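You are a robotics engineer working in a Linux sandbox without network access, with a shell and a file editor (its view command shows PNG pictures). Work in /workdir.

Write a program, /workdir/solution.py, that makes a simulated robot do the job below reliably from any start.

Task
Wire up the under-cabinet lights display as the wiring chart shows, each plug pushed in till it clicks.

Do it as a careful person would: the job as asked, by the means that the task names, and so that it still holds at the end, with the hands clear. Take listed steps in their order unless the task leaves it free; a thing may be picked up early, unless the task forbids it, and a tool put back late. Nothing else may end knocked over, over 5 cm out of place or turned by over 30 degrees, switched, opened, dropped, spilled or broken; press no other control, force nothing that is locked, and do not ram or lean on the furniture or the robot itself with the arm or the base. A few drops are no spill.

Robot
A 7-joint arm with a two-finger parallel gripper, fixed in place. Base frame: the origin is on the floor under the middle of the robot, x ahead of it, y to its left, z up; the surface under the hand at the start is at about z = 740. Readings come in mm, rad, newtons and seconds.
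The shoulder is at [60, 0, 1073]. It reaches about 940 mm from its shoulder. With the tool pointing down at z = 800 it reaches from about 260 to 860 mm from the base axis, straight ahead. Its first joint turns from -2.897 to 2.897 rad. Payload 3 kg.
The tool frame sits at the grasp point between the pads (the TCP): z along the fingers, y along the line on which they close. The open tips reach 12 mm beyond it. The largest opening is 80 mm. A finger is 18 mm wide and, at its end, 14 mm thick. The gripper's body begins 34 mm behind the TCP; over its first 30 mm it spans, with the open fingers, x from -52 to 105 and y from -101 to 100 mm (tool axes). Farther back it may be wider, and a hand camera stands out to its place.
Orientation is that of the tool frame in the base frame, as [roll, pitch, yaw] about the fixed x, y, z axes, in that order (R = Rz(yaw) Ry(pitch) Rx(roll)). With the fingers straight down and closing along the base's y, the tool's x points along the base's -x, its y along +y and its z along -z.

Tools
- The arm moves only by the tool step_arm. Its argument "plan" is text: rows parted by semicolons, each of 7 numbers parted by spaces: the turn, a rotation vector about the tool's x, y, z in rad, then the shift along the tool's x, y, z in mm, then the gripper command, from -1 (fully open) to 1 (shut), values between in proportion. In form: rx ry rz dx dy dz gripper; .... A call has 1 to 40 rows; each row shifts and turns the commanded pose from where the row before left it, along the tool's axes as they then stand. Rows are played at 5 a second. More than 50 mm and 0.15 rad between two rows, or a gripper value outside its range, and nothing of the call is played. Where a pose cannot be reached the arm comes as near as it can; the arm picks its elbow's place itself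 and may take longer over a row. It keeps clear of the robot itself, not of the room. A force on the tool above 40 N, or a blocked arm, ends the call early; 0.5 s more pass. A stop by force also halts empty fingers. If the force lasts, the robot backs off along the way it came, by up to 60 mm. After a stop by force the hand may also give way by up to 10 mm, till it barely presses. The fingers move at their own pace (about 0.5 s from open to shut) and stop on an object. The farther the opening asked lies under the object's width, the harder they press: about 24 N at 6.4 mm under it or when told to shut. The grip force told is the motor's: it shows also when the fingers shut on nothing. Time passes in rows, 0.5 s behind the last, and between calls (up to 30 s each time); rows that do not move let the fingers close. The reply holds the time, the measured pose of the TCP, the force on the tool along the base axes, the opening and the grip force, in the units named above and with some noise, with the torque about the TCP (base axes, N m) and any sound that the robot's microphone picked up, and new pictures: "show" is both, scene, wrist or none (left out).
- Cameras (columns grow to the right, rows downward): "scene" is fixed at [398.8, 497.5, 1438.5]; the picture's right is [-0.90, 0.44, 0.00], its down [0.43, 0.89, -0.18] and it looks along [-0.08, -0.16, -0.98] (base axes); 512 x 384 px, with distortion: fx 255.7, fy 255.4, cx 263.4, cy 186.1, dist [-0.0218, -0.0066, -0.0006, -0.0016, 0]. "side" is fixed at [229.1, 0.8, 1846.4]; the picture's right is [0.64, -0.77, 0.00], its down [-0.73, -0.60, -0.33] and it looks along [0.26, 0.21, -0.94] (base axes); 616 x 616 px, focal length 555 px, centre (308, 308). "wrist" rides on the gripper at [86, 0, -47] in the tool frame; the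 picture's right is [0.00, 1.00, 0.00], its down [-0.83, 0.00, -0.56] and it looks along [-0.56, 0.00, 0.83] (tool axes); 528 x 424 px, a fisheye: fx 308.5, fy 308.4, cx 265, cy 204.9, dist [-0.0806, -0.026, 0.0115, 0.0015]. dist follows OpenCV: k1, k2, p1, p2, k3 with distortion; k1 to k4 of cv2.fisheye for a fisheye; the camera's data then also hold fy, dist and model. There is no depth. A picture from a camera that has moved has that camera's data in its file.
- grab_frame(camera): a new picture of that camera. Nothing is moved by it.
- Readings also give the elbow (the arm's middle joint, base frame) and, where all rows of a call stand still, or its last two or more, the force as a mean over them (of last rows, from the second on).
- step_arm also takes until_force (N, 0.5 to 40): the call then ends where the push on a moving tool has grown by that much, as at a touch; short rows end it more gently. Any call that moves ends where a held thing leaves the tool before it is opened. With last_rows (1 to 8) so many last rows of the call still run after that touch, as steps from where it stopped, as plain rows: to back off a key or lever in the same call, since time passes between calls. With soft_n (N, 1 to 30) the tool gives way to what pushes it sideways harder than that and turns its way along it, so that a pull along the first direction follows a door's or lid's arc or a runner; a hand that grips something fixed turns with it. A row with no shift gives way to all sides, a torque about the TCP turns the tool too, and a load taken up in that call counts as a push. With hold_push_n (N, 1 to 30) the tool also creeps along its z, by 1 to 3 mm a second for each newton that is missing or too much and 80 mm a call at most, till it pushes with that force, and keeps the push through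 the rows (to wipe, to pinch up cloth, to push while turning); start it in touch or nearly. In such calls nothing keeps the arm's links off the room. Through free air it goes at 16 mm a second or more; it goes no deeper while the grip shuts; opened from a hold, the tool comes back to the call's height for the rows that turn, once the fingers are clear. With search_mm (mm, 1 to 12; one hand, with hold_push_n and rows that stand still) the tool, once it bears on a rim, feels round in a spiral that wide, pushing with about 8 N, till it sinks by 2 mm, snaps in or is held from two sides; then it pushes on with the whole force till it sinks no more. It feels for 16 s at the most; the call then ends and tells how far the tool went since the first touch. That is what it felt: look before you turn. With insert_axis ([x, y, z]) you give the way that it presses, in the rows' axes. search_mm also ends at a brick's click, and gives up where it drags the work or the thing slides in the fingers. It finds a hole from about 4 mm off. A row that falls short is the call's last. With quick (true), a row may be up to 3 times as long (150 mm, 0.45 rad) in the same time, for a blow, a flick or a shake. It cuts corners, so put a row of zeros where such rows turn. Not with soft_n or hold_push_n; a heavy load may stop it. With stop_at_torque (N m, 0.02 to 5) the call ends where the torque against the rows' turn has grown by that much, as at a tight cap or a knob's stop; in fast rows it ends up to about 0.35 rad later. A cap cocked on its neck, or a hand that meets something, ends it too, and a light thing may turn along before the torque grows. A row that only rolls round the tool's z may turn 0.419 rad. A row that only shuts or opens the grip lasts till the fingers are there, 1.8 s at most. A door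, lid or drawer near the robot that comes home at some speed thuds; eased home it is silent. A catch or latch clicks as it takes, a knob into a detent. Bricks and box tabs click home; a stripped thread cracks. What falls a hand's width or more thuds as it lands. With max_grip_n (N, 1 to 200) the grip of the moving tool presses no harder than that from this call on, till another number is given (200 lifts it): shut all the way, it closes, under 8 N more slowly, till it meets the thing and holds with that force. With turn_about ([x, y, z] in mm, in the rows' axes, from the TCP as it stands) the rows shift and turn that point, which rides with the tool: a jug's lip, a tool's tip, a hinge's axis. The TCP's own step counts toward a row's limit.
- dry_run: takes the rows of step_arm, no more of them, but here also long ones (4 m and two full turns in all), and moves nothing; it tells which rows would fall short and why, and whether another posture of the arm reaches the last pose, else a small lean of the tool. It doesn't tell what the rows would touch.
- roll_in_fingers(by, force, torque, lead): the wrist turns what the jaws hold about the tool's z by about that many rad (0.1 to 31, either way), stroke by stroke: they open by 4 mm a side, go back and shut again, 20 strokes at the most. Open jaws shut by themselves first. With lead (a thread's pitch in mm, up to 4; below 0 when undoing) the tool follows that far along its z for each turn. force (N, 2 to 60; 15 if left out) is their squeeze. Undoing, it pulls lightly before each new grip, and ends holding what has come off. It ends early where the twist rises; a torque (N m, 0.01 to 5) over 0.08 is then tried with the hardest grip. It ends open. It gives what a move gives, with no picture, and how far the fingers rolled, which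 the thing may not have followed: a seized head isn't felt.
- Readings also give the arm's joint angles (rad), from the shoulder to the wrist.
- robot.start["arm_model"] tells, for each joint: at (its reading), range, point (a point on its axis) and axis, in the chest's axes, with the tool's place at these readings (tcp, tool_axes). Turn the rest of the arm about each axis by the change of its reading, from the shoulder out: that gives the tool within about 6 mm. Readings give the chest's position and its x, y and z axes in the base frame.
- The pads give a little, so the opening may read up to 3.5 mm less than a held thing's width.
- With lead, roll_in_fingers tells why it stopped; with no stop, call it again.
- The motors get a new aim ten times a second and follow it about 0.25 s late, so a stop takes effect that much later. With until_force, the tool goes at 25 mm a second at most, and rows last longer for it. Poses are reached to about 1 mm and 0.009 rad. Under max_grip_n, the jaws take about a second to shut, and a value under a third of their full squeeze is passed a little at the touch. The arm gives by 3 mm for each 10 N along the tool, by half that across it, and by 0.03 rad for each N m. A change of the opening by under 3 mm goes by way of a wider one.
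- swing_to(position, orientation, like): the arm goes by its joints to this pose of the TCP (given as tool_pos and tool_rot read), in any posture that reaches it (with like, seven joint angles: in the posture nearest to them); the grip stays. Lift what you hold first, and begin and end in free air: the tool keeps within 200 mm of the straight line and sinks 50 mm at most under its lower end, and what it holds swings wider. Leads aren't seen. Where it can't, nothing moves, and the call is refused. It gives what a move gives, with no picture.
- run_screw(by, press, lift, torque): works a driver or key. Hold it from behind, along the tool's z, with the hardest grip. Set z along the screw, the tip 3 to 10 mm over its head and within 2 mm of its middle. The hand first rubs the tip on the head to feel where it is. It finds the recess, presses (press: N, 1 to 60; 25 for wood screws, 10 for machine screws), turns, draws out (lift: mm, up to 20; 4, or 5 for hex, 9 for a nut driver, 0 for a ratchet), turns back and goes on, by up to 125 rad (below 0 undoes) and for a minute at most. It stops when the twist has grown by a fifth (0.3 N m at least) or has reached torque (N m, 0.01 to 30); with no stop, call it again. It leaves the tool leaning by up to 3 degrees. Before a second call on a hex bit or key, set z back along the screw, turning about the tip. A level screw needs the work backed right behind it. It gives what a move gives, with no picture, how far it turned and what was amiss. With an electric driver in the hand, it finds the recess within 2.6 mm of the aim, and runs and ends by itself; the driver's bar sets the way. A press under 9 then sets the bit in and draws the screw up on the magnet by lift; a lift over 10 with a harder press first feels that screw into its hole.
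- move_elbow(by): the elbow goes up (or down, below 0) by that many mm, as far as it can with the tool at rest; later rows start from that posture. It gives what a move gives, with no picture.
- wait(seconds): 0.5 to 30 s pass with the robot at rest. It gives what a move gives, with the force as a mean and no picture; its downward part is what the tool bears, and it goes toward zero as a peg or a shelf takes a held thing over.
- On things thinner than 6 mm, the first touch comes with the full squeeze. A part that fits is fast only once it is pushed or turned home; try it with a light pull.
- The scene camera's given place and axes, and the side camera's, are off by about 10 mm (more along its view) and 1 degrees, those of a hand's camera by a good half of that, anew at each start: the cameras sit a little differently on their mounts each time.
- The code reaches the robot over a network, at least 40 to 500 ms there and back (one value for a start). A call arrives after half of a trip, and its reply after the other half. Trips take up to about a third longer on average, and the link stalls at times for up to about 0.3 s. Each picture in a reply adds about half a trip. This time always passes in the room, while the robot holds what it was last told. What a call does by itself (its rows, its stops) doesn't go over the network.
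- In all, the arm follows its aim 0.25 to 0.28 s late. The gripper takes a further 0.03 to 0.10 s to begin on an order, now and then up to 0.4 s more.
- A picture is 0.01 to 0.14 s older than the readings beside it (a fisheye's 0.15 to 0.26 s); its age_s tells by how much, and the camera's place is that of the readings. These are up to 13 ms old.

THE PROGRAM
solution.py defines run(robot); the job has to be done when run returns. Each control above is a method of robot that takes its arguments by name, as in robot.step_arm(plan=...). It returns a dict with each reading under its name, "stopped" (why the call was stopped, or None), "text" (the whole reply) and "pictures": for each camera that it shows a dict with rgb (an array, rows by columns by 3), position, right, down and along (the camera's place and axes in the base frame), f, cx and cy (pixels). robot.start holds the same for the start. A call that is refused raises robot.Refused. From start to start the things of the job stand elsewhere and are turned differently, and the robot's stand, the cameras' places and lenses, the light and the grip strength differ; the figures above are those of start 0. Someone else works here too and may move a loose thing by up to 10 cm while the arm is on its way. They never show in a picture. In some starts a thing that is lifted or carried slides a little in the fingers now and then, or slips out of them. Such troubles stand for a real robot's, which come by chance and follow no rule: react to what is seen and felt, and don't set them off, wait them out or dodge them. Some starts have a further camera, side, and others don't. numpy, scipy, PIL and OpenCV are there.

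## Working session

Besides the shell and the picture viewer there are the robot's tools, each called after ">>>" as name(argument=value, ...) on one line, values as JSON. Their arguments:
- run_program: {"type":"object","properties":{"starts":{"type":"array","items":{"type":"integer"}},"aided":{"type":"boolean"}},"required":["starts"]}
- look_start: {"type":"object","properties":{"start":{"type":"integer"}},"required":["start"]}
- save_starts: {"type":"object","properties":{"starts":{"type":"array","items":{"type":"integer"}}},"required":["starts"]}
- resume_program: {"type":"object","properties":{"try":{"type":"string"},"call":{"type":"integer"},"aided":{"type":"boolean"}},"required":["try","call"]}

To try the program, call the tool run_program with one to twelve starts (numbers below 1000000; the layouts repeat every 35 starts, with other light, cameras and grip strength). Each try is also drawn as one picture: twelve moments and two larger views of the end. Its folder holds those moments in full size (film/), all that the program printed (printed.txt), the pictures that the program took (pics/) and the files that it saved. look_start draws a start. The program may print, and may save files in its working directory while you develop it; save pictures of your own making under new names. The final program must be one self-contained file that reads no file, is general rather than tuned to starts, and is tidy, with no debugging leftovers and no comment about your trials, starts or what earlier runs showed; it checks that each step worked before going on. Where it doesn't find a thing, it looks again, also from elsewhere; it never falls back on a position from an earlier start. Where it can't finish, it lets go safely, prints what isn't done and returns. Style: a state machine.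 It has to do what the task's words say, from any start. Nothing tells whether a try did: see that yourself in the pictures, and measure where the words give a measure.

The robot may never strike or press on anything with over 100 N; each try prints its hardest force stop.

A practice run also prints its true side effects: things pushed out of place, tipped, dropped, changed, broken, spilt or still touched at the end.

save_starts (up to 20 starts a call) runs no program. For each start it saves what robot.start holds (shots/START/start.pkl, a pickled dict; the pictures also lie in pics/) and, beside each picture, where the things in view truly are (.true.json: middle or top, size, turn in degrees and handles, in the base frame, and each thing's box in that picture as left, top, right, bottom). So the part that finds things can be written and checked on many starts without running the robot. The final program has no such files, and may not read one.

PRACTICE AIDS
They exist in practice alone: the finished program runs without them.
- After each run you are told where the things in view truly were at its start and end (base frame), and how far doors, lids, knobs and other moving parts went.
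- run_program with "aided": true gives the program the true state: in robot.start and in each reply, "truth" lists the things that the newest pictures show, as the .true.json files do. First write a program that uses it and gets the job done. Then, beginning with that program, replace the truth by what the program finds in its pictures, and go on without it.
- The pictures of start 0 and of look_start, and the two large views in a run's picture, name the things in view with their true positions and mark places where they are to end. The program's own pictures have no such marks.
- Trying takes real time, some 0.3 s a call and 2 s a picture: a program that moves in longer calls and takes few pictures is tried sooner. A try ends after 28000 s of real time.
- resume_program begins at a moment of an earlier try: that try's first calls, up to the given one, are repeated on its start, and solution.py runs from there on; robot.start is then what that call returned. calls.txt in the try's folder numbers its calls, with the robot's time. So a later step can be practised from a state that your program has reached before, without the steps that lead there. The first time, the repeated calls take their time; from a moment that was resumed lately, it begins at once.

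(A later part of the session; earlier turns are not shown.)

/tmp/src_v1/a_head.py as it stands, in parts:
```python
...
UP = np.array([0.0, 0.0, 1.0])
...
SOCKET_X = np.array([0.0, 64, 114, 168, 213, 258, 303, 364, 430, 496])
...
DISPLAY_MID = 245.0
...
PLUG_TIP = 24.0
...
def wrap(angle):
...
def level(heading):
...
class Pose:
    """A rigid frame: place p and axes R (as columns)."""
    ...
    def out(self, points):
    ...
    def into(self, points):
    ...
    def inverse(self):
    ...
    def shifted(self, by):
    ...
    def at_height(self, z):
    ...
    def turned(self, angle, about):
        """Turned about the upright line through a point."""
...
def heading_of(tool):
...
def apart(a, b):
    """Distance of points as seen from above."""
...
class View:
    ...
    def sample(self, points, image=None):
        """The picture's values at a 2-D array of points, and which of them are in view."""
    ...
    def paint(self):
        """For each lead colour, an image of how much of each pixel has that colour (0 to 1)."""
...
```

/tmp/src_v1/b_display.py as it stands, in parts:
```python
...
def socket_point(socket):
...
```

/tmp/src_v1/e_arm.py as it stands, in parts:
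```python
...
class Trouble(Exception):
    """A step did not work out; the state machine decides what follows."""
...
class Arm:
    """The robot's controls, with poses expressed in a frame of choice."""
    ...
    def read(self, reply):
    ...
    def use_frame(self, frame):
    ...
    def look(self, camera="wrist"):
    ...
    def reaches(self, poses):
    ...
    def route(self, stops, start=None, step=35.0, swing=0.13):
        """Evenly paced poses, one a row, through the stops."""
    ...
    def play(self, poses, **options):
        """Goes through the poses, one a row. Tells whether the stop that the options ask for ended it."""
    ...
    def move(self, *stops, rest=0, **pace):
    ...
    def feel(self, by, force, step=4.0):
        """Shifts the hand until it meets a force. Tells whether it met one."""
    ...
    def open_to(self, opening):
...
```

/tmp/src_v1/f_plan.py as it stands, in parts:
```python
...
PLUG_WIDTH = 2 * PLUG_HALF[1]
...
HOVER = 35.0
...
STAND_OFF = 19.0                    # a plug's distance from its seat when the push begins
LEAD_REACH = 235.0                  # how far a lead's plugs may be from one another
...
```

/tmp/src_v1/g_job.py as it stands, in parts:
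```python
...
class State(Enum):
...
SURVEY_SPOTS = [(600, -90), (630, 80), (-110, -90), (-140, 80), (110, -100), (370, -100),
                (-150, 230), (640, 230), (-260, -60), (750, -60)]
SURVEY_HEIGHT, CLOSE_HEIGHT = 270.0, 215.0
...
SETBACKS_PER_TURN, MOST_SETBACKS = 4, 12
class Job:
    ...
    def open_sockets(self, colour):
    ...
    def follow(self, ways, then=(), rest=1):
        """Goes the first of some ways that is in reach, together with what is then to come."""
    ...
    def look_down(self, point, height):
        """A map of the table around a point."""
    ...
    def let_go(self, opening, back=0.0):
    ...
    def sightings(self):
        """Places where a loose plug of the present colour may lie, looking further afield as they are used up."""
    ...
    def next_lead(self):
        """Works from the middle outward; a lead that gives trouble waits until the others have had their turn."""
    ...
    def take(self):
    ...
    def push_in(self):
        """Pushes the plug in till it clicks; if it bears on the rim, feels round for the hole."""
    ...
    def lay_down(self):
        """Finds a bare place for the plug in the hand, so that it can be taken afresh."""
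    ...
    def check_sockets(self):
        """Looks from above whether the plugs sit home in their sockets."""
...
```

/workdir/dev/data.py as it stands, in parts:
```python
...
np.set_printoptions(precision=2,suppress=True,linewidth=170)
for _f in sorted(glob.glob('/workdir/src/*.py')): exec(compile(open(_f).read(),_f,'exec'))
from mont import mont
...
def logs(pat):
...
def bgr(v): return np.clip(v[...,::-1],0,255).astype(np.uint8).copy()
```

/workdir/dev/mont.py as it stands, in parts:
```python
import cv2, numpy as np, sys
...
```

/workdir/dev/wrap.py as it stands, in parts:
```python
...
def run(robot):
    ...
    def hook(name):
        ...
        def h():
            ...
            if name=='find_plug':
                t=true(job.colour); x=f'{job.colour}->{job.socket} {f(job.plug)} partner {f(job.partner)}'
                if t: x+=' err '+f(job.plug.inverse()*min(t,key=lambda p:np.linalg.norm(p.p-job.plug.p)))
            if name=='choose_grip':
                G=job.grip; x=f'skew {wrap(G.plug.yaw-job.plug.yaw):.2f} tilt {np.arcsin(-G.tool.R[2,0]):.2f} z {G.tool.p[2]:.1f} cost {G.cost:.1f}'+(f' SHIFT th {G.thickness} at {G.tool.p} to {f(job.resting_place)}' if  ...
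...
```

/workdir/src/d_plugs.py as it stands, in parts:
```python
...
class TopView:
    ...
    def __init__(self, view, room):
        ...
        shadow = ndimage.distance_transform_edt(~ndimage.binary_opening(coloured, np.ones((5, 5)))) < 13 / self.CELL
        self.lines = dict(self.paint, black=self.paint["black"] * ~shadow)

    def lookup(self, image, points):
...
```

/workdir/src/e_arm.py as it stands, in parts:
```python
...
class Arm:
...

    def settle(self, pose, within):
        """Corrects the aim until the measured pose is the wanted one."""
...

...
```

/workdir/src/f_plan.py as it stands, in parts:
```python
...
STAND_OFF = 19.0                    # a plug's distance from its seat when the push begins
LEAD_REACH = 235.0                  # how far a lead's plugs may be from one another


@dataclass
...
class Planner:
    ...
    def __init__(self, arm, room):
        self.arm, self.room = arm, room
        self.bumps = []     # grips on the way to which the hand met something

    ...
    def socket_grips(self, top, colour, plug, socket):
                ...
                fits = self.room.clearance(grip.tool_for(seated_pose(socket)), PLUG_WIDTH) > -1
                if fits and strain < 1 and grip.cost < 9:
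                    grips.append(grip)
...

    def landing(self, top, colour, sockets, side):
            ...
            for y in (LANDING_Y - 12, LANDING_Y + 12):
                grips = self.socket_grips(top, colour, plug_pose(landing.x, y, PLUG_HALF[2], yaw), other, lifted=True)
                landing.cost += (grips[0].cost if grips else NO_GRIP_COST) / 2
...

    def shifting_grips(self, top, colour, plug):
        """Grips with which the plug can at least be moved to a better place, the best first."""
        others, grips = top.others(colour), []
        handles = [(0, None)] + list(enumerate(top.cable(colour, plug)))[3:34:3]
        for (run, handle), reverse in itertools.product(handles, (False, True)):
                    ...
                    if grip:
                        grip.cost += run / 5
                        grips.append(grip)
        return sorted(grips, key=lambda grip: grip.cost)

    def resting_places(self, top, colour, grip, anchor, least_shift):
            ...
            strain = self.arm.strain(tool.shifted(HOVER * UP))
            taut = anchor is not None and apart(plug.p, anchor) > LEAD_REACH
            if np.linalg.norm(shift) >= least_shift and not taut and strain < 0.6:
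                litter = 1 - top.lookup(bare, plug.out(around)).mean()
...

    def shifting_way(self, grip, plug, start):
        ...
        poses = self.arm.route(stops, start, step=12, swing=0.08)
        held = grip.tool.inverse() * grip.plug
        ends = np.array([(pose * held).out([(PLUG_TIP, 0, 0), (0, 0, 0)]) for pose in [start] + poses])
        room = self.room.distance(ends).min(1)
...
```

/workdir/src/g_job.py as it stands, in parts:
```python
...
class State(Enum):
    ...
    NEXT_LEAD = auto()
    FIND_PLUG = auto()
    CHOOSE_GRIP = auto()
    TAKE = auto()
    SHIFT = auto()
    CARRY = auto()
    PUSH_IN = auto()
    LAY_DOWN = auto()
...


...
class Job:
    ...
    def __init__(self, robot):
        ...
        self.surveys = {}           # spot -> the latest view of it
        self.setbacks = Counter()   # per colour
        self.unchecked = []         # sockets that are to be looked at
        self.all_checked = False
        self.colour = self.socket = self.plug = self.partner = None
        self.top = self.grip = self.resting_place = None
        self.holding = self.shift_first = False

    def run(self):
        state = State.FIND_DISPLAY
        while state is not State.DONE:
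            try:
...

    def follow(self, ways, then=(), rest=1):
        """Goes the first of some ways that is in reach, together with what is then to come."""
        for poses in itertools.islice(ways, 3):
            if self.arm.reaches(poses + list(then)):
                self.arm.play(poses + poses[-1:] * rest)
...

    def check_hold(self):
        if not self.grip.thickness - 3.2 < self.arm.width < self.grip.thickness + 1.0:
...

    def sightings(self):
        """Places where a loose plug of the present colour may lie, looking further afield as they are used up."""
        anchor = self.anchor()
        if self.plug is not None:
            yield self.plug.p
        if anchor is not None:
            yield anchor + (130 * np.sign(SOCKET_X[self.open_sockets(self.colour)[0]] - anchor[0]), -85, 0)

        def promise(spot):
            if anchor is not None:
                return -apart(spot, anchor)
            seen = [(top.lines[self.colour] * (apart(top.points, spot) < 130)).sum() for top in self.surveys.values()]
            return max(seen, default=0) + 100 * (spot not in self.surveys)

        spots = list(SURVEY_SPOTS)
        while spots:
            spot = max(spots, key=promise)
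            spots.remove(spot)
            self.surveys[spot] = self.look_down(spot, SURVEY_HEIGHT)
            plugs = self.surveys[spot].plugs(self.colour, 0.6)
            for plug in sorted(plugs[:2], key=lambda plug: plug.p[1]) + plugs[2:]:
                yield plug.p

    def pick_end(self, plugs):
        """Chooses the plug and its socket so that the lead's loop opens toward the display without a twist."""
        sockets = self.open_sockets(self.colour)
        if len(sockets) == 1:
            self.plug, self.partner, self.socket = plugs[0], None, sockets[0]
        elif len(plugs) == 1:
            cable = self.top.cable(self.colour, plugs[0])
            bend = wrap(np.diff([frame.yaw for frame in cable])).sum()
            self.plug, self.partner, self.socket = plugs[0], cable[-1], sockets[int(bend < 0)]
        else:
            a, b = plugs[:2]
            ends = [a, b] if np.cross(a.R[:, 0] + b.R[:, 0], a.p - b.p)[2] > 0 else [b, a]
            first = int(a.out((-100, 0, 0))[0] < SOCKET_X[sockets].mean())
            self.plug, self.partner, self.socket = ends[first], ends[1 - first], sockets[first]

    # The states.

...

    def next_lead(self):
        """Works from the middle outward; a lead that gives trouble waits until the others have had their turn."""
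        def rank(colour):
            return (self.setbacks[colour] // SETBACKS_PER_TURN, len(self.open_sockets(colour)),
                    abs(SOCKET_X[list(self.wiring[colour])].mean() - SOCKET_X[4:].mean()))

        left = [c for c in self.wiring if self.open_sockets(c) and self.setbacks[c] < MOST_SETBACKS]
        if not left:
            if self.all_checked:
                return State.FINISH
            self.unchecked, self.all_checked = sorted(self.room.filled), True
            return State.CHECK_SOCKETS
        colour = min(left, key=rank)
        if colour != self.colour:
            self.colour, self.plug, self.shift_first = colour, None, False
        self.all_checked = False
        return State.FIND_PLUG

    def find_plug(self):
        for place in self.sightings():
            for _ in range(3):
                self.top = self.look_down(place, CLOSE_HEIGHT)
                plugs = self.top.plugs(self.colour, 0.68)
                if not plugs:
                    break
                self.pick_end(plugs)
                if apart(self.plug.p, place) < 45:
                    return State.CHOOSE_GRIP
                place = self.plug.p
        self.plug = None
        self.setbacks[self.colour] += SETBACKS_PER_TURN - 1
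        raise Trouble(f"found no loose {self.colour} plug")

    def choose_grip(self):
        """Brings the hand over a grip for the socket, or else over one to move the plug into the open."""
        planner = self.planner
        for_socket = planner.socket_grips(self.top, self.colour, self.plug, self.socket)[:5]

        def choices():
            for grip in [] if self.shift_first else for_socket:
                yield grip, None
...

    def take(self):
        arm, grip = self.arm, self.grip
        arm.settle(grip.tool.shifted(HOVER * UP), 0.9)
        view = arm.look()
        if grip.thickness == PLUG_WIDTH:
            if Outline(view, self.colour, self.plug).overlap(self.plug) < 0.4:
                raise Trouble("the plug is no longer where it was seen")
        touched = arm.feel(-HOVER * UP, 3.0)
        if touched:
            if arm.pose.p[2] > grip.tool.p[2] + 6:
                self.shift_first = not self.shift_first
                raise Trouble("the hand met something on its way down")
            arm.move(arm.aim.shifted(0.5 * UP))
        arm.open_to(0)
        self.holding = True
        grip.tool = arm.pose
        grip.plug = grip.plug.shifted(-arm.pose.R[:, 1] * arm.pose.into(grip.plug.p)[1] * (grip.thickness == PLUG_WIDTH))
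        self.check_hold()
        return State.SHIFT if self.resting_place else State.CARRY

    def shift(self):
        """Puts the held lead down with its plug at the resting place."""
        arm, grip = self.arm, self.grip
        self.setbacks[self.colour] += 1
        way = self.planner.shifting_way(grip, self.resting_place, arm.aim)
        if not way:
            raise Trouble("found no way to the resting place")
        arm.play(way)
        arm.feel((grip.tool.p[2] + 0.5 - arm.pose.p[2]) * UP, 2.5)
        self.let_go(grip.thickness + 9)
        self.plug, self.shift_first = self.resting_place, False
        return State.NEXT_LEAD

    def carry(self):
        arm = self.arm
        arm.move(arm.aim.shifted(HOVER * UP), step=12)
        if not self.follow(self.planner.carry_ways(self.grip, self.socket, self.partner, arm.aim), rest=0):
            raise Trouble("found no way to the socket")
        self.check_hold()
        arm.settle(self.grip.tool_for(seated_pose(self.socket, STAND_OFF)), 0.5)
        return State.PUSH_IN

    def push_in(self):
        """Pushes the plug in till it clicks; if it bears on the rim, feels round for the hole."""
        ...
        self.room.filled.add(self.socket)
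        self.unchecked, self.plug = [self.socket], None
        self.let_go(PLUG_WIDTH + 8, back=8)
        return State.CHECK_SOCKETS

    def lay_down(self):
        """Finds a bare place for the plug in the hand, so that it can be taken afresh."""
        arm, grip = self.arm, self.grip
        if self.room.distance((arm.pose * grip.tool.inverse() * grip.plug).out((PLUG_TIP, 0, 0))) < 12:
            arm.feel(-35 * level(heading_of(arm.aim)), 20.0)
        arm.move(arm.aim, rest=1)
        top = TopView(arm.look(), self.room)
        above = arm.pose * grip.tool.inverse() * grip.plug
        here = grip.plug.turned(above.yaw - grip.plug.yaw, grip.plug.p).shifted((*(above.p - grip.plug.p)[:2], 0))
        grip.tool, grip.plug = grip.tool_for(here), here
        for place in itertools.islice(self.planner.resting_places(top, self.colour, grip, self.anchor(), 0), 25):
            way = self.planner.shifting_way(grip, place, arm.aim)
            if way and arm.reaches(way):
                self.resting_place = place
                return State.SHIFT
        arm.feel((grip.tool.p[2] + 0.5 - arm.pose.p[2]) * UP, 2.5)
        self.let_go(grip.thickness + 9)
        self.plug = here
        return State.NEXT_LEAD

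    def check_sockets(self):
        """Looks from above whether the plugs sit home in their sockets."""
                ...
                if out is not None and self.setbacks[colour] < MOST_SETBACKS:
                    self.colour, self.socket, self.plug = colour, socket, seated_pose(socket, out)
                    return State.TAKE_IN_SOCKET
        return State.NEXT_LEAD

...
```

```bash
cd /workdir && sed -i 's/, other, lifted=True)/, other)/' src/f_plan.py && cat > /tmp/c.py <<'E'
import sys; sys.path.insert(0,'/workdir/dev')
from data import *
ims=[];lab=[]
for run,idx in (('011_start19',[55,37,38,28]),('011_start3',[51,23])):
    L=next(logs(run)); room=Room([]); room.chart=Pose(*L['chart'])
    for i in idx:
        room.filled=L['filled'][i]
        v=L['V'][i][2]; top=TopView(v,room)
        rgb,_=v.sample(top.points)
        m=np.dstack([top.paint['black'],top.lines['black'],top.table*0.4+0.6*top.lines['black']])*255
        if v.pose.p[2]<150: continue
        for a in (rgb,m): ims.append(cv2.resize(bgr(a)[::-1],(400,400))); lab.append(f'{i}')
cv2.imwrite('/workdir/v/a.png',mont(ims,4,lab))
E
python3 /tmp/c.py
```

```text
(no output)
```

View /workdir/v/a.png

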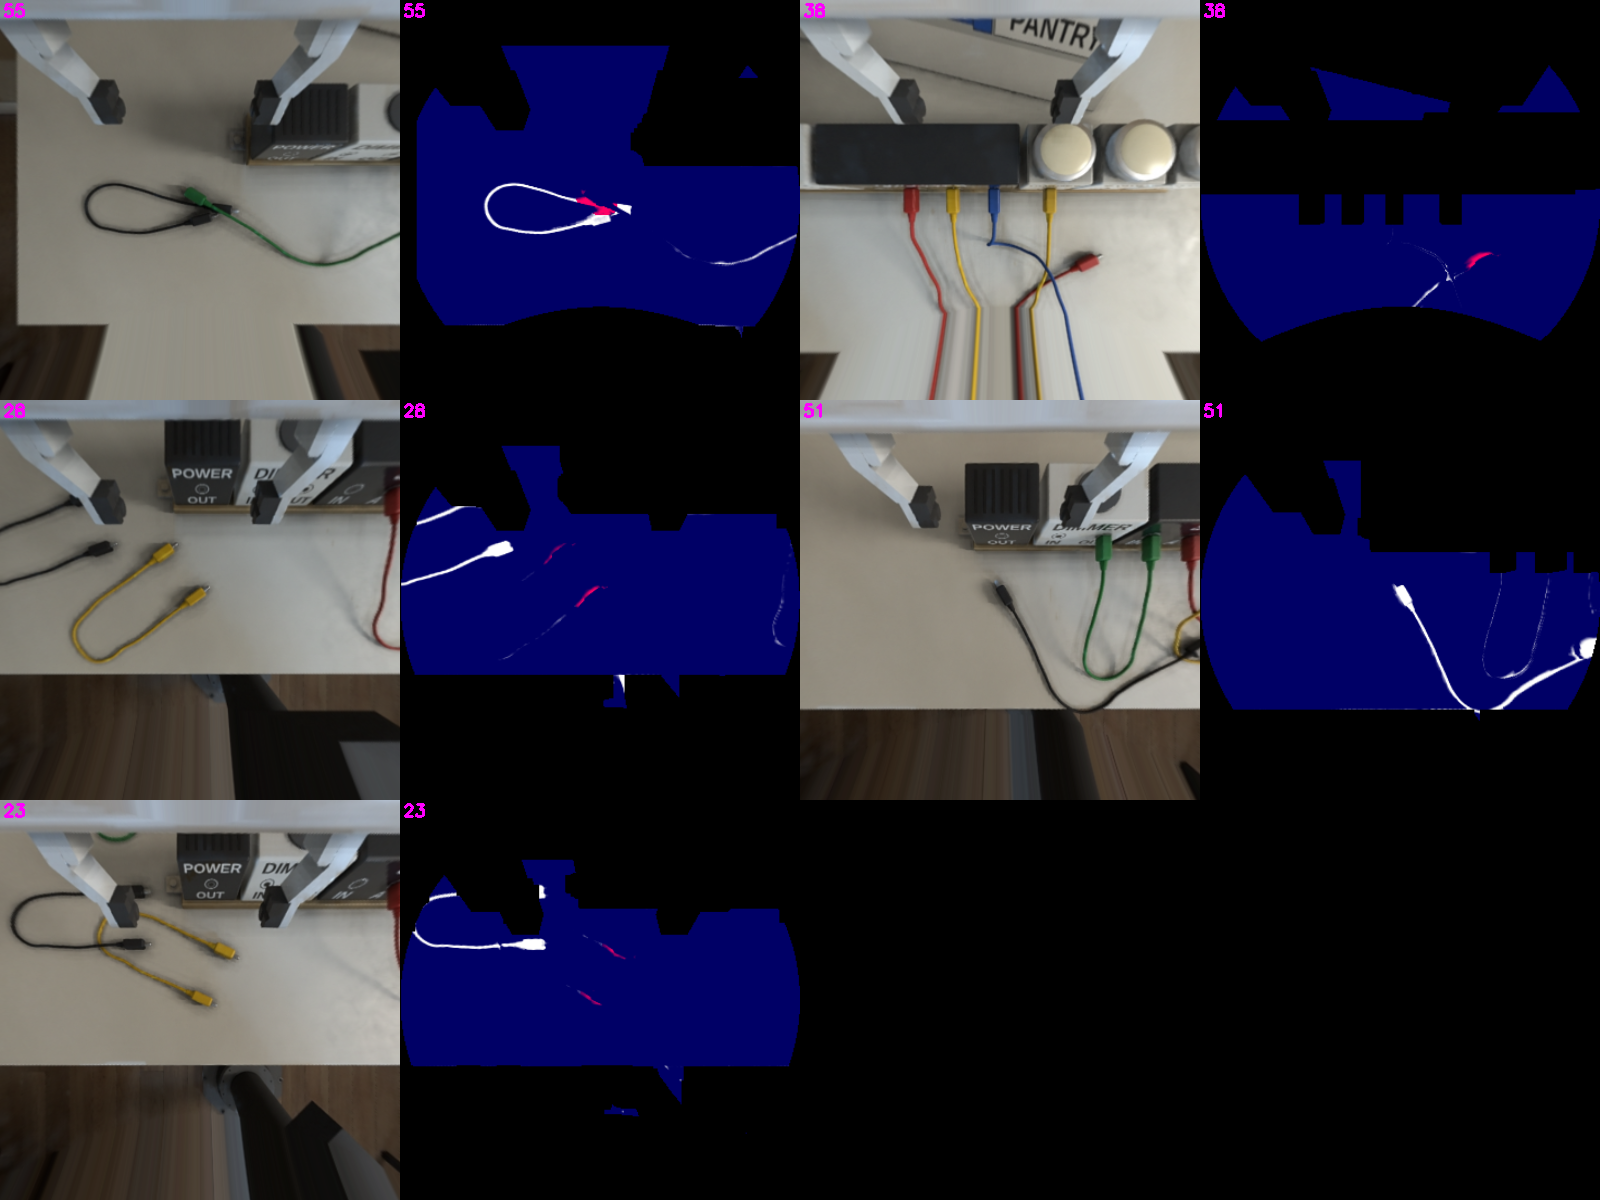

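```bash
cd /workdir && cat > dev/ed.py <<'E'
def sub(path, old, new, count=1):
    s=open(path).read(); assert old in s, (path, old[:60]); open(path,'w').write(s.replace(old,new,count))
def between(path, a, b, new):
    s=open(path).read(); i=s.index(a); j=s.index(b,i+1); open(path,'w').write(s[:i]+new+s[j:])
a,b,c,d,e,f,g=('/workdir/src/'+n+'.py' for n in 'a_head b_display c_chart d_plugs e_arm f_plan g_job'.split())
w='/workdir/dev/wrap.py'
E
PYTHONPATH=dev python3 - <<'E'
from ed import *
sub(d,'''        self.lines = dict(self.paint, black=self.paint["black"] * ~shadow)
''','''        shadow &= ~ndimage.binary_dilation(self.bulk(self.paint["black"]) > 0.62, iterations=3)
        self.lines = dict(self.paint, black=self.paint["black"] * ~shadow)
''')
sub(f,'''        held = grip.tool.inverse() * grip.plug
        ends = np.array([(pose * held).out(''','''        ends = np.array([grip.plug_at(pose).out(''')
sub(f,'LEAD_REACH = 235.0                  # how far a lead\'s plugs may be from one another\n','''LEAD_REACH = 235.0                  # how far a lead's plugs may be from one another
NO_GRIP_COST = 9.0                  # beyond this it is better to move a plug before taking it
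''')
sub(f,'grip.cost < 9:','grip.cost < NO_GRIP_COST:')
sub(f,'''    def shifting_grips(self, top, colour, plug):''','''    def shifting_grips(self, top, colour, plug, by_cable_only):''')
sub(f,'''        handles = [(0, None)] + list(''','''        handles = [(0, None)] * (not by_cable_only) + list(''')
sub(f,'grip.cost += run / 5\n','grip.cost += run / 5 + reverse\n')
sub(f,'''            taut = anchor is not None and apart(plug.p, anchor) > LEAD_REACH
''','''            taut = anchor is not None and apart(grip.tool.p + shift, anchor) > max(
                LEAD_REACH - apart(grip.tool.p, grip.plug.p), apart(grip.tool.p, anchor) - 10)
''')

sub(g,'''    FIND_PLUG = auto()
''','''    LOOK_AT_SOCKETS = auto()
    FIND_PLUG = auto()
    FIND_CABLE = auto()
''')
sub(g,'''    CARRY = auto()
''','''    BRING_LEAD = auto()
    CARRY = auto()
''')
between(g,'        self.setbacks = Counter()','    def run(self)','''        self.setbacks = Counter()   # per colour
        self.covered_by = {}        # colour -> the leads that lay on it
        self.unchecked = []         # sockets that are to be looked at
        self.all_checked = False
        self.colour = self.socket = self.plug = self.top = self.grip = None
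        self.landings = {}          # side -> the best landing for the present lead
        self.landing = self.resting_place = None
        self.holding = self.plug_unseen = False

''')
between(g,'    def sightings(self)','    # The states.','''    def sightings(self):
        """Places where a loose plug of the present colour may lie, looking further afield as they are used up."""
        anchor = self.anchor()
        if self.plug is not None:
            yield self.plug.p

        def promise(spot):
            if anchor is not None:
                return -apart(spot, anchor)
            seen = [(top.lines[self.colour] * (apart(top.points, spot) < 130)).sum() for top in self.surveys.values()]
            return max(seen, default=0) + 100 * (spot not in self.surveys)

        spots = self.spots_in_reach()
        while spots:
            spot = max(spots, key=promise)
            spots.remove(spot)
            self.surveys[spot] = self.look_down(spot, SURVEY_HEIGHT)
            for plug in self.surveys[spot].plugs(self.colour, 0.6):
                yield plug.p

    def spots_in_reach(self):
        anchor = self.anchor()
        return [spot for spot in SURVEY_SPOTS if anchor is None or apart(spot, anchor) < 400]

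    def pick_end(self, plugs):
        """Chooses the plug to be taken, its socket and, for a loose lead, the landing of its other plug."""
        sockets = self.open_sockets(self.colour)
        if len(sockets) == 1:
            self.plug, self.socket, self.landing = plugs[0], sockets[0], None
            return
        choices = []
        for plug, partner in zip(plugs, plugs[1::-1] if len(plugs) > 1 else self.top.cable(self.colour, plugs[0])[-1:]):
            landing = self.landings[1 if plug.into(partner.p)[1] < 0 else -1]
            grips = self.planner.socket_grips(self.top, self.colour, plug, landing.socket)
            choices.append((landing.cost + 0.6 * (grips[0].cost if grips else NO_GRIP_COST), plug, landing))
        _, self.plug, self.landing = min(choices, key=lambda choice: choice[0])
        self.socket = self.landing.socket

''')
between(g,'    def next_lead(self)','    def take(self)','''    def next_lead(self):
        """Long spans go first, then from the middle outward; a lead waits while it is covered or gives trouble."""
        def rank(colour):
            left, right = SOCKET_X[list(self.wiring[colour])]
            covered = any(len(self.open_sockets(other)) == 2 for other in self.covered_by.get(colour, ()))
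            return (self.setbacks[colour] // SETBACKS_PER_TURN, len(self.open_sockets(colour)), covered,
                    -round((right - left) / 50), abs((left + right) / 2 - DISPLAY_MID))

        to_do = [c for c in self.wiring if self.open_sockets(c) and self.setbacks[c] < MOST_SETBACKS]
        if not to_do:
            if self.all_checked:
                return State.FINISH
            self.unchecked, self.all_checked = sorted(self.room.filled), True
            return State.CHECK_SOCKETS
        colour = min(to_do, key=rank)
        if colour != self.colour:
            self.colour, self.plug, self.landings = colour, None, {}
        self.all_checked = False
        return State.FIND_PLUG if self.landings or self.anchor() is not None else State.LOOK_AT_SOCKETS

    def look_at_sockets(self):
        """Finds room before the lead's sockets where its free plug can be set down."""
        sockets = self.wiring[self.colour]
        top = self.look_down((SOCKET_X[list(sockets)].mean(), LANDING_Y), SURVEY_HEIGHT)
        top.lines[self.colour] = np.zeros_like(top.table)
        self.landings = {side: self.planner.landing(top, self.colour, sockets, side) for side in (1, -1)}
        return State.FIND_PLUG

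    def find_plug(self):
        self.plug_unseen = False
        for place in self.sightings():
            for looks_left in (2, 1, 0):
                self.top = self.look_down(place, CLOSE_HEIGHT)
                plugs = self.top.plugs(self.colour, 0.68)[:2]
                if not plugs:
                    break
                self.pick_end(plugs)
                if looks_left and apart(self.plug.p, place) > 45:
                    place = self.plug.p
                    continue
                if self.landing and self.colour not in self.covered_by:
                    self.covered_by[self.colour] = self.top.lying_on(self.colour, plugs)
                    if self.covered_by[self.colour]:
                        return State.NEXT_LEAD
                return State.CHOOSE_GRIP
        return State.FIND_CABLE

    def find_cable(self):
        """Looks for the cable of a plug that cannot be made out, to draw the plug into the open by it."""
        widest = max((self.surveys[spot] for spot in self.spots_in_reach()), key=lambda top: top.lines[self.colour].sum())
        self.plug = widest.loose_end(self.colour, self.anchor())
        if self.plug is not None:
            self.top = self.look_down(self.plug.out((-60, 0, 0)), CLOSE_HEIGHT)
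            self.plug = self.top.loose_end(self.colour, self.anchor())
        if self.plug is None:
            self.setbacks[self.colour] += SETBACKS_PER_TURN - 1
            raise Trouble(f"found no loose {self.colour} plug")
        self.plug_unseen = True
        return State.CHOOSE_GRIP

    def choose_grip(self):
        """Brings the hand over a grip for the socket, or else over one to move the plug into the open."""
        planner, top, colour = self.planner, self.top, self.colour

        def choices():
            for grip in [] if self.plug_unseen else planner.socket_grips(top, colour, self.plug, self.socket)[:5]:
                hover = grip.tool.shifted(HOVER * UP)
                ways = (planner.hanging_ways(grip, self.landing, hover) if self.landing
                        else planner.carry_ways(grip, self.socket, hover))
                for way in itertools.islice(ways, 0, 5, 2):
                    yield grip, None, way
            for grip in planner.shifting_grips(top, colour, self.plug, self.plug_unseen)[:12]:
                places = planner.resting_places(top, colour, grip, self.anchor(), 75 if self.plug_unseen else 25)
                for place in itertools.islice(places, 25):
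                    way = planner.shifting_way(grip, place, grip.tool)
                    if way:
                        yield grip, place, way
                        break

        for self.grip, self.resting_place, onward in choices():
            self.arm.opening = self.grip.opening
            ways = planner.ways(self.arm.aim, self.grip.tool.shifted(HOVER * UP), self.grip.opening)
            if self.follow(ways, [self.grip.tool] + onward):
                return State.TAKE
        raise Trouble(f"found no grip on the {colour} lead")

''')
between(g,'    def take(self)','    def push_in(self)','''    def take(self):
        arm, grip = self.arm, self.grip
        by_plug = grip.thickness == PLUG_WIDTH
        arm.settle(grip.tool.shifted(HOVER * UP), 0.9)
        if by_plug and Outline(arm.look(), self.colour, self.plug).overlap(self.plug) < 0.4:
            raise Trouble("the plug is no longer where it was seen")
        if arm.sink_to(grip.tool.p[2]):
            if arm.pose.p[2] > grip.tool.p[2] + 6:
                self.planner.bumps.append(grip.tool)
                raise Trouble("the hand met something on its way down")
            arm.move(arm.aim.shifted(0.5 * UP))
        arm.open_to(0)
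        self.holding = True
        grip.tool = arm.pose
        if by_plug:
            grip.plug = grip.plug.shifted(-arm.pose.R[:, 1] * arm.pose.into(grip.plug.p)[1])
        self.planner.bumps.append(grip.tool)
        self.check_hold()
        self.planner.bumps.clear()
        if self.resting_place:
            return State.SHIFT
        arm.move(arm.aim.shifted(HOVER * UP), step=12)
        return State.BRING_LEAD if self.landing else State.CARRY

    def shift(self):
        """Puts the held lead down with its plug at the resting place."""
        self.setbacks[self.colour] += 1
        way = self.planner.shifting_way(self.grip, self.resting_place, self.arm.aim)
        if not way:
            raise Trouble("found no way to the resting place")
        self.arm.play(way, until_force=5.0)
        self.put_down()
        return State.NEXT_LEAD

    def bring_lead(self):
        if not self.follow(self.planner.hanging_ways(self.grip, self.landing, self.arm.aim), rest=0, tries=6):
            raise Trouble("found no way to bring the lead over")
        self.check_hold()
        return State.CARRY

    def carry(self):
        arm = self.arm
        if not self.follow(self.planner.carry_ways(self.grip, self.socket, arm.aim), rest=0):
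            raise Trouble("found no way to the socket")
        self.check_hold()
        arm.settle(self.grip.tool_for(seated_pose(self.socket, STAND_OFF)), 0.5)
        return State.PUSH_IN

''')
sub(g,'self.unchecked, self.plug = [self.socket], None\n','self.unchecked = [self.socket]\n        self.plug = self.landing and Pose((self.landing.x, LANDING_Y, 0))\n')
sub(g,'def follow(self, ways, then=(), rest=1):','def follow(self, ways, then=(), rest=1, tries=3):')
sub(g,'itertools.islice(ways, 3):\n            if self.arm.reaches','itertools.islice(ways, tries):\n            if self.arm.reaches')
sub(g,'''    def check_hold(self):''','''    def put_down(self):
        self.arm.sink_to(self.grip.tool.p[2] + 0.5)
        self.plug = self.grip.plug_at(self.arm.pose)
        self.let_go(self.grip.thickness + 9)

    def check_hold(self):''')
between(g,'    def lay_down(self)','    def check_sockets(self)','''    def lay_down(self):
        """Finds a bare place for the plug in the hand, so that it can be taken afresh."""
        arm, grip = self.arm, self.grip
        if self.room.distance(grip.plug_at(arm.pose).out((PLUG_TIP, 0, 0))) < 12:
            arm.feel(-35 * level(heading_of(arm.aim)), 20.0)
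        arm.move(arm.aim, rest=1)
        top = TopView(arm.look(), self.room)
        above = grip.plug_at(arm.pose)
        here = grip.plug.turned(above.yaw - grip.plug.yaw, grip.plug.p).shifted((*(above.p - grip.plug.p)[:2], 0))
        grip.tool, grip.plug = grip.tool_for(here), here
        for place in itertools.islice(self.planner.resting_places(top, self.colour, grip, self.anchor(), 0), 25):
            way = self.planner.shifting_way(grip, place, arm.aim)
            if way and arm.reaches(way):
                self.resting_place = place
                return State.SHIFT
        self.put_down()
        return State.NEXT_LEAD

''')
sub(g,"self.colour, self.socket, self.plug = colour, socket, seated_pose(socket, out)\n","self.colour, self.socket, self.plug = colour, socket, seated_pose(socket, out)\n                    self.landing, self.landings = None, {}\n")
sub(e,'''    def settle(self''','''    def sink_to(self, z):
        """Lowers the hand, slowly at the end, until it is there or touches. Tells whether it touched."""
        goal = self.aim.shifted((z - self.pose.p[2]) * UP)
        near = goal.at_height(min(goal.p[2] + 8, self.aim.p[2]))
        return self.play(self.route([near], step=4) + self.route([goal], near, step=1.6), until_force=3.0)

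    def settle(self''')
sub(f,'# grips on the way to which the hand met something','# where the hand has failed to take a lead')
sub(w,"partner {f(job.partner)}'","{job.landing and (job.landing.side,job.landing.x)} {job.covered_by.get(job.colour) or \"\"} {s.name}'")
sub(w,"                if t: x+=' err '","                if t and job.plug: x+=' err '")
sub(w,"            if name=='choose_grip':","            if name=='look_at_sockets': x=str([(l.socket,l.side,int(l.x),round(float(l.cost),1)) for l in job.landings.values()])\n            if name=='find_cable': x=f(job.plug)\n            if name=='choose_grip':")
E
cat > /tmp/c.py <<'E'
import sys; sys.path.insert(0,'/workdir/dev')
from data import *
for run,idx in (('011_start19',[(55,'black'),(55,'green'),(28,'yellow'),(28,'black'),(39,'blue'),(40,'blue')]),('011_start3',[(51,'black'),(23,'yellow'),(23,'black'),(22,'yellow'),(22,'black'),(21,'yellow'),(21,'black')])):
    L=next(logs(run)); room=Room([np.array([0,0,2000.])]); room.chart=Pose(*L['chart'])
    class R: start=L['calls'][0][3]
    arm=Arm(R); arm.use_frame(L['Dp']); pl=Planner(arm,room)
    for i,c in idx:
        room.filled=L['filled'][i]
        v=L['V'][i][2]; top=TopView(v,room); P=top.plugs(c,0.68)[:2]
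        e=top.loose_end(c,socket_point(6) if c=='blue' else None)
        print(run,i,c,[p.p.round() for p in P],top.lying_on(c,P),e and (e.p,np.degrees(e.yaw)))
    t=time.time(); print(pl.landing(top,'black',(0,1),1),pl.landing(top,'black',(0,1),-1),time.time()-t)
    G=make_grip(P[0]); t=time.time(); W=list(pl.hanging_ways(G,Landing(0,1,95,0),G.tool.shifted(HOVER*UP))); print(len(W),len(W[0]),time.time()-t); print(np.array([p.p for p in W[0]])[::4].T)
E
python3 /tmp/c.py
```

```text
011_start19 55 black [array([-106.,  -55.,    7.]), array([-99., -74.,   7.])] set() (array([176.66, -93.81,   6.5 ]), np.float64(25.73918228988645))
011_start19 55 green [array([-106.,  -48.,    7.])] {'black'} (array([ 108.31, -130.86,    6.5 ]), np.float64(13.500652513489221))
011_start19 28 yellow [array([  -8., -118.,    7.]), array([-50., -60.,   6.])] set() (array([-149.54, -206.49,    6.5 ]), np.float64(-56.366989694916036))
011_start19 28 black [array([-135.,  -55.,    6.])] set() (array([-281.25, -106.71,    6.5 ]), np.float64(-161.0351815715607))
011_start19 39 blue [] set() (array([ 392.4 , -233.94,    6.5 ]), np.float64(-65.2597356555405))
011_start19 40 blue [] set() (array([ 403.3 , -243.48,    6.5 ]), np.float64(-58.56909454026819))
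Landing(socket=0, side=1, x=np.float64(95.0), cost=np.float64(1.8324499611337044)) Landing(socket=1, side=-1, x=np.float64(-31.0), cost=np.float64(0.95)) 2.28735089302063Traceback (most recent call last):
  File "/tmp/c.py", line 13, in <module>
    G=make_grip(P[0]); t=time.time(); W=list(pl.hanging_ways(G,Landing(0,1,95,0),G.tool.shifted(HOVER*UP))); print(len(W),len(W[0]),time.time()-t); print(np.array([p.p for p in W[0]])[::4].T)
                ~^^^
IndexError: list index out of range
```

```bash
cd /workdir && PYTHONPATH=dev python3 - <<'E'
from ed import *
sub(d,'''        shadow &= ~ndimage''','''        shadow |= ndimage.binary_dilation(coloured, iterations=3)
        shadow &= ~ndimage''')
E
cat src/*.py dev/wrap.py > solution.py
cat > /tmp/c.py <<'E'
import sys; sys.path.insert(0,'/workdir/dev')
from data import *
for run,idx in (('011_start3',[(51,'black'),(23,'yellow'),(22,'yellow'),(22,'black'),(21,'yellow'),(23,'black')]),):
    L=next(logs(run)); room=Room([np.array([0,0,2000.])]); room.chart=Pose(*L['chart'])
    class R: start=L['calls'][0][3]
    arm=Arm(R); arm.use_frame(L['Dp']); pl=Planner(arm,room)
    for i,c in idx:
        room.filled=L['filled'][i]
        v=L['V'][i][2]; top=TopView(v,room); P=top.plugs(c,0.68)[:2]
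        print(run,i,c,[p.p.round() for p in P],top.lying_on(c,P))
    G=make_grip(P[0]); t=time.time(); W=list(pl.hanging_ways(G,Landing(0,1,95,0),G.tool.shifted(HOVER*UP))); print(len(W),len(W[0]),time.time()-t); print(np.array([p.p for p in W[0]])[::4].T.round())
E
python3 /tmp/c.py; ls runs/006_start5 runs/007_start4
```

```text
011_start3 51 black [array([  4., -66.,   6.]), array([ 257., -135.,    7.])] set()
011_start3 23 yellow [array([  -9., -130.,    6.]), array([ 21., -65.,   6.])] set()
011_start3 22 yellow [array([ -10., -130.,    6.]), array([ 20., -65.,   6.])] set()
011_start3 22 black [array([-103.,  -56.,    6.]), array([-103.,   16.,    6.])] set()
011_start3 21 yellow [] set()
011_start3 23 black [array([-103.,  -56.,    6.])] set()
6 65 0.1195979118347168
[[-106. -106. -106. -106. -106. -106. -106.  -72.  -27.   19.   64.   75.   61.   47.   33.   19.    5.]
 [ -56.  -56.  -56.  -56.  -56.  -56.  -90.  -99.  -88.  -77.  -67.  -64.  -76.  -88. -100. -112. -124.]
 [  49.  101.  170.  239.  309.  378.  395.  395.  395.  395.  395.  348.  290.  233.  175.  118.   60.]]
runs/006_start5:
calls.txt
film
film.png
log.pkl
pics
printed.txt
solution.py

runs/007_start4:
calls.txt
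film
film.png
log.pkl
pics
printed.txt
solution.py
```

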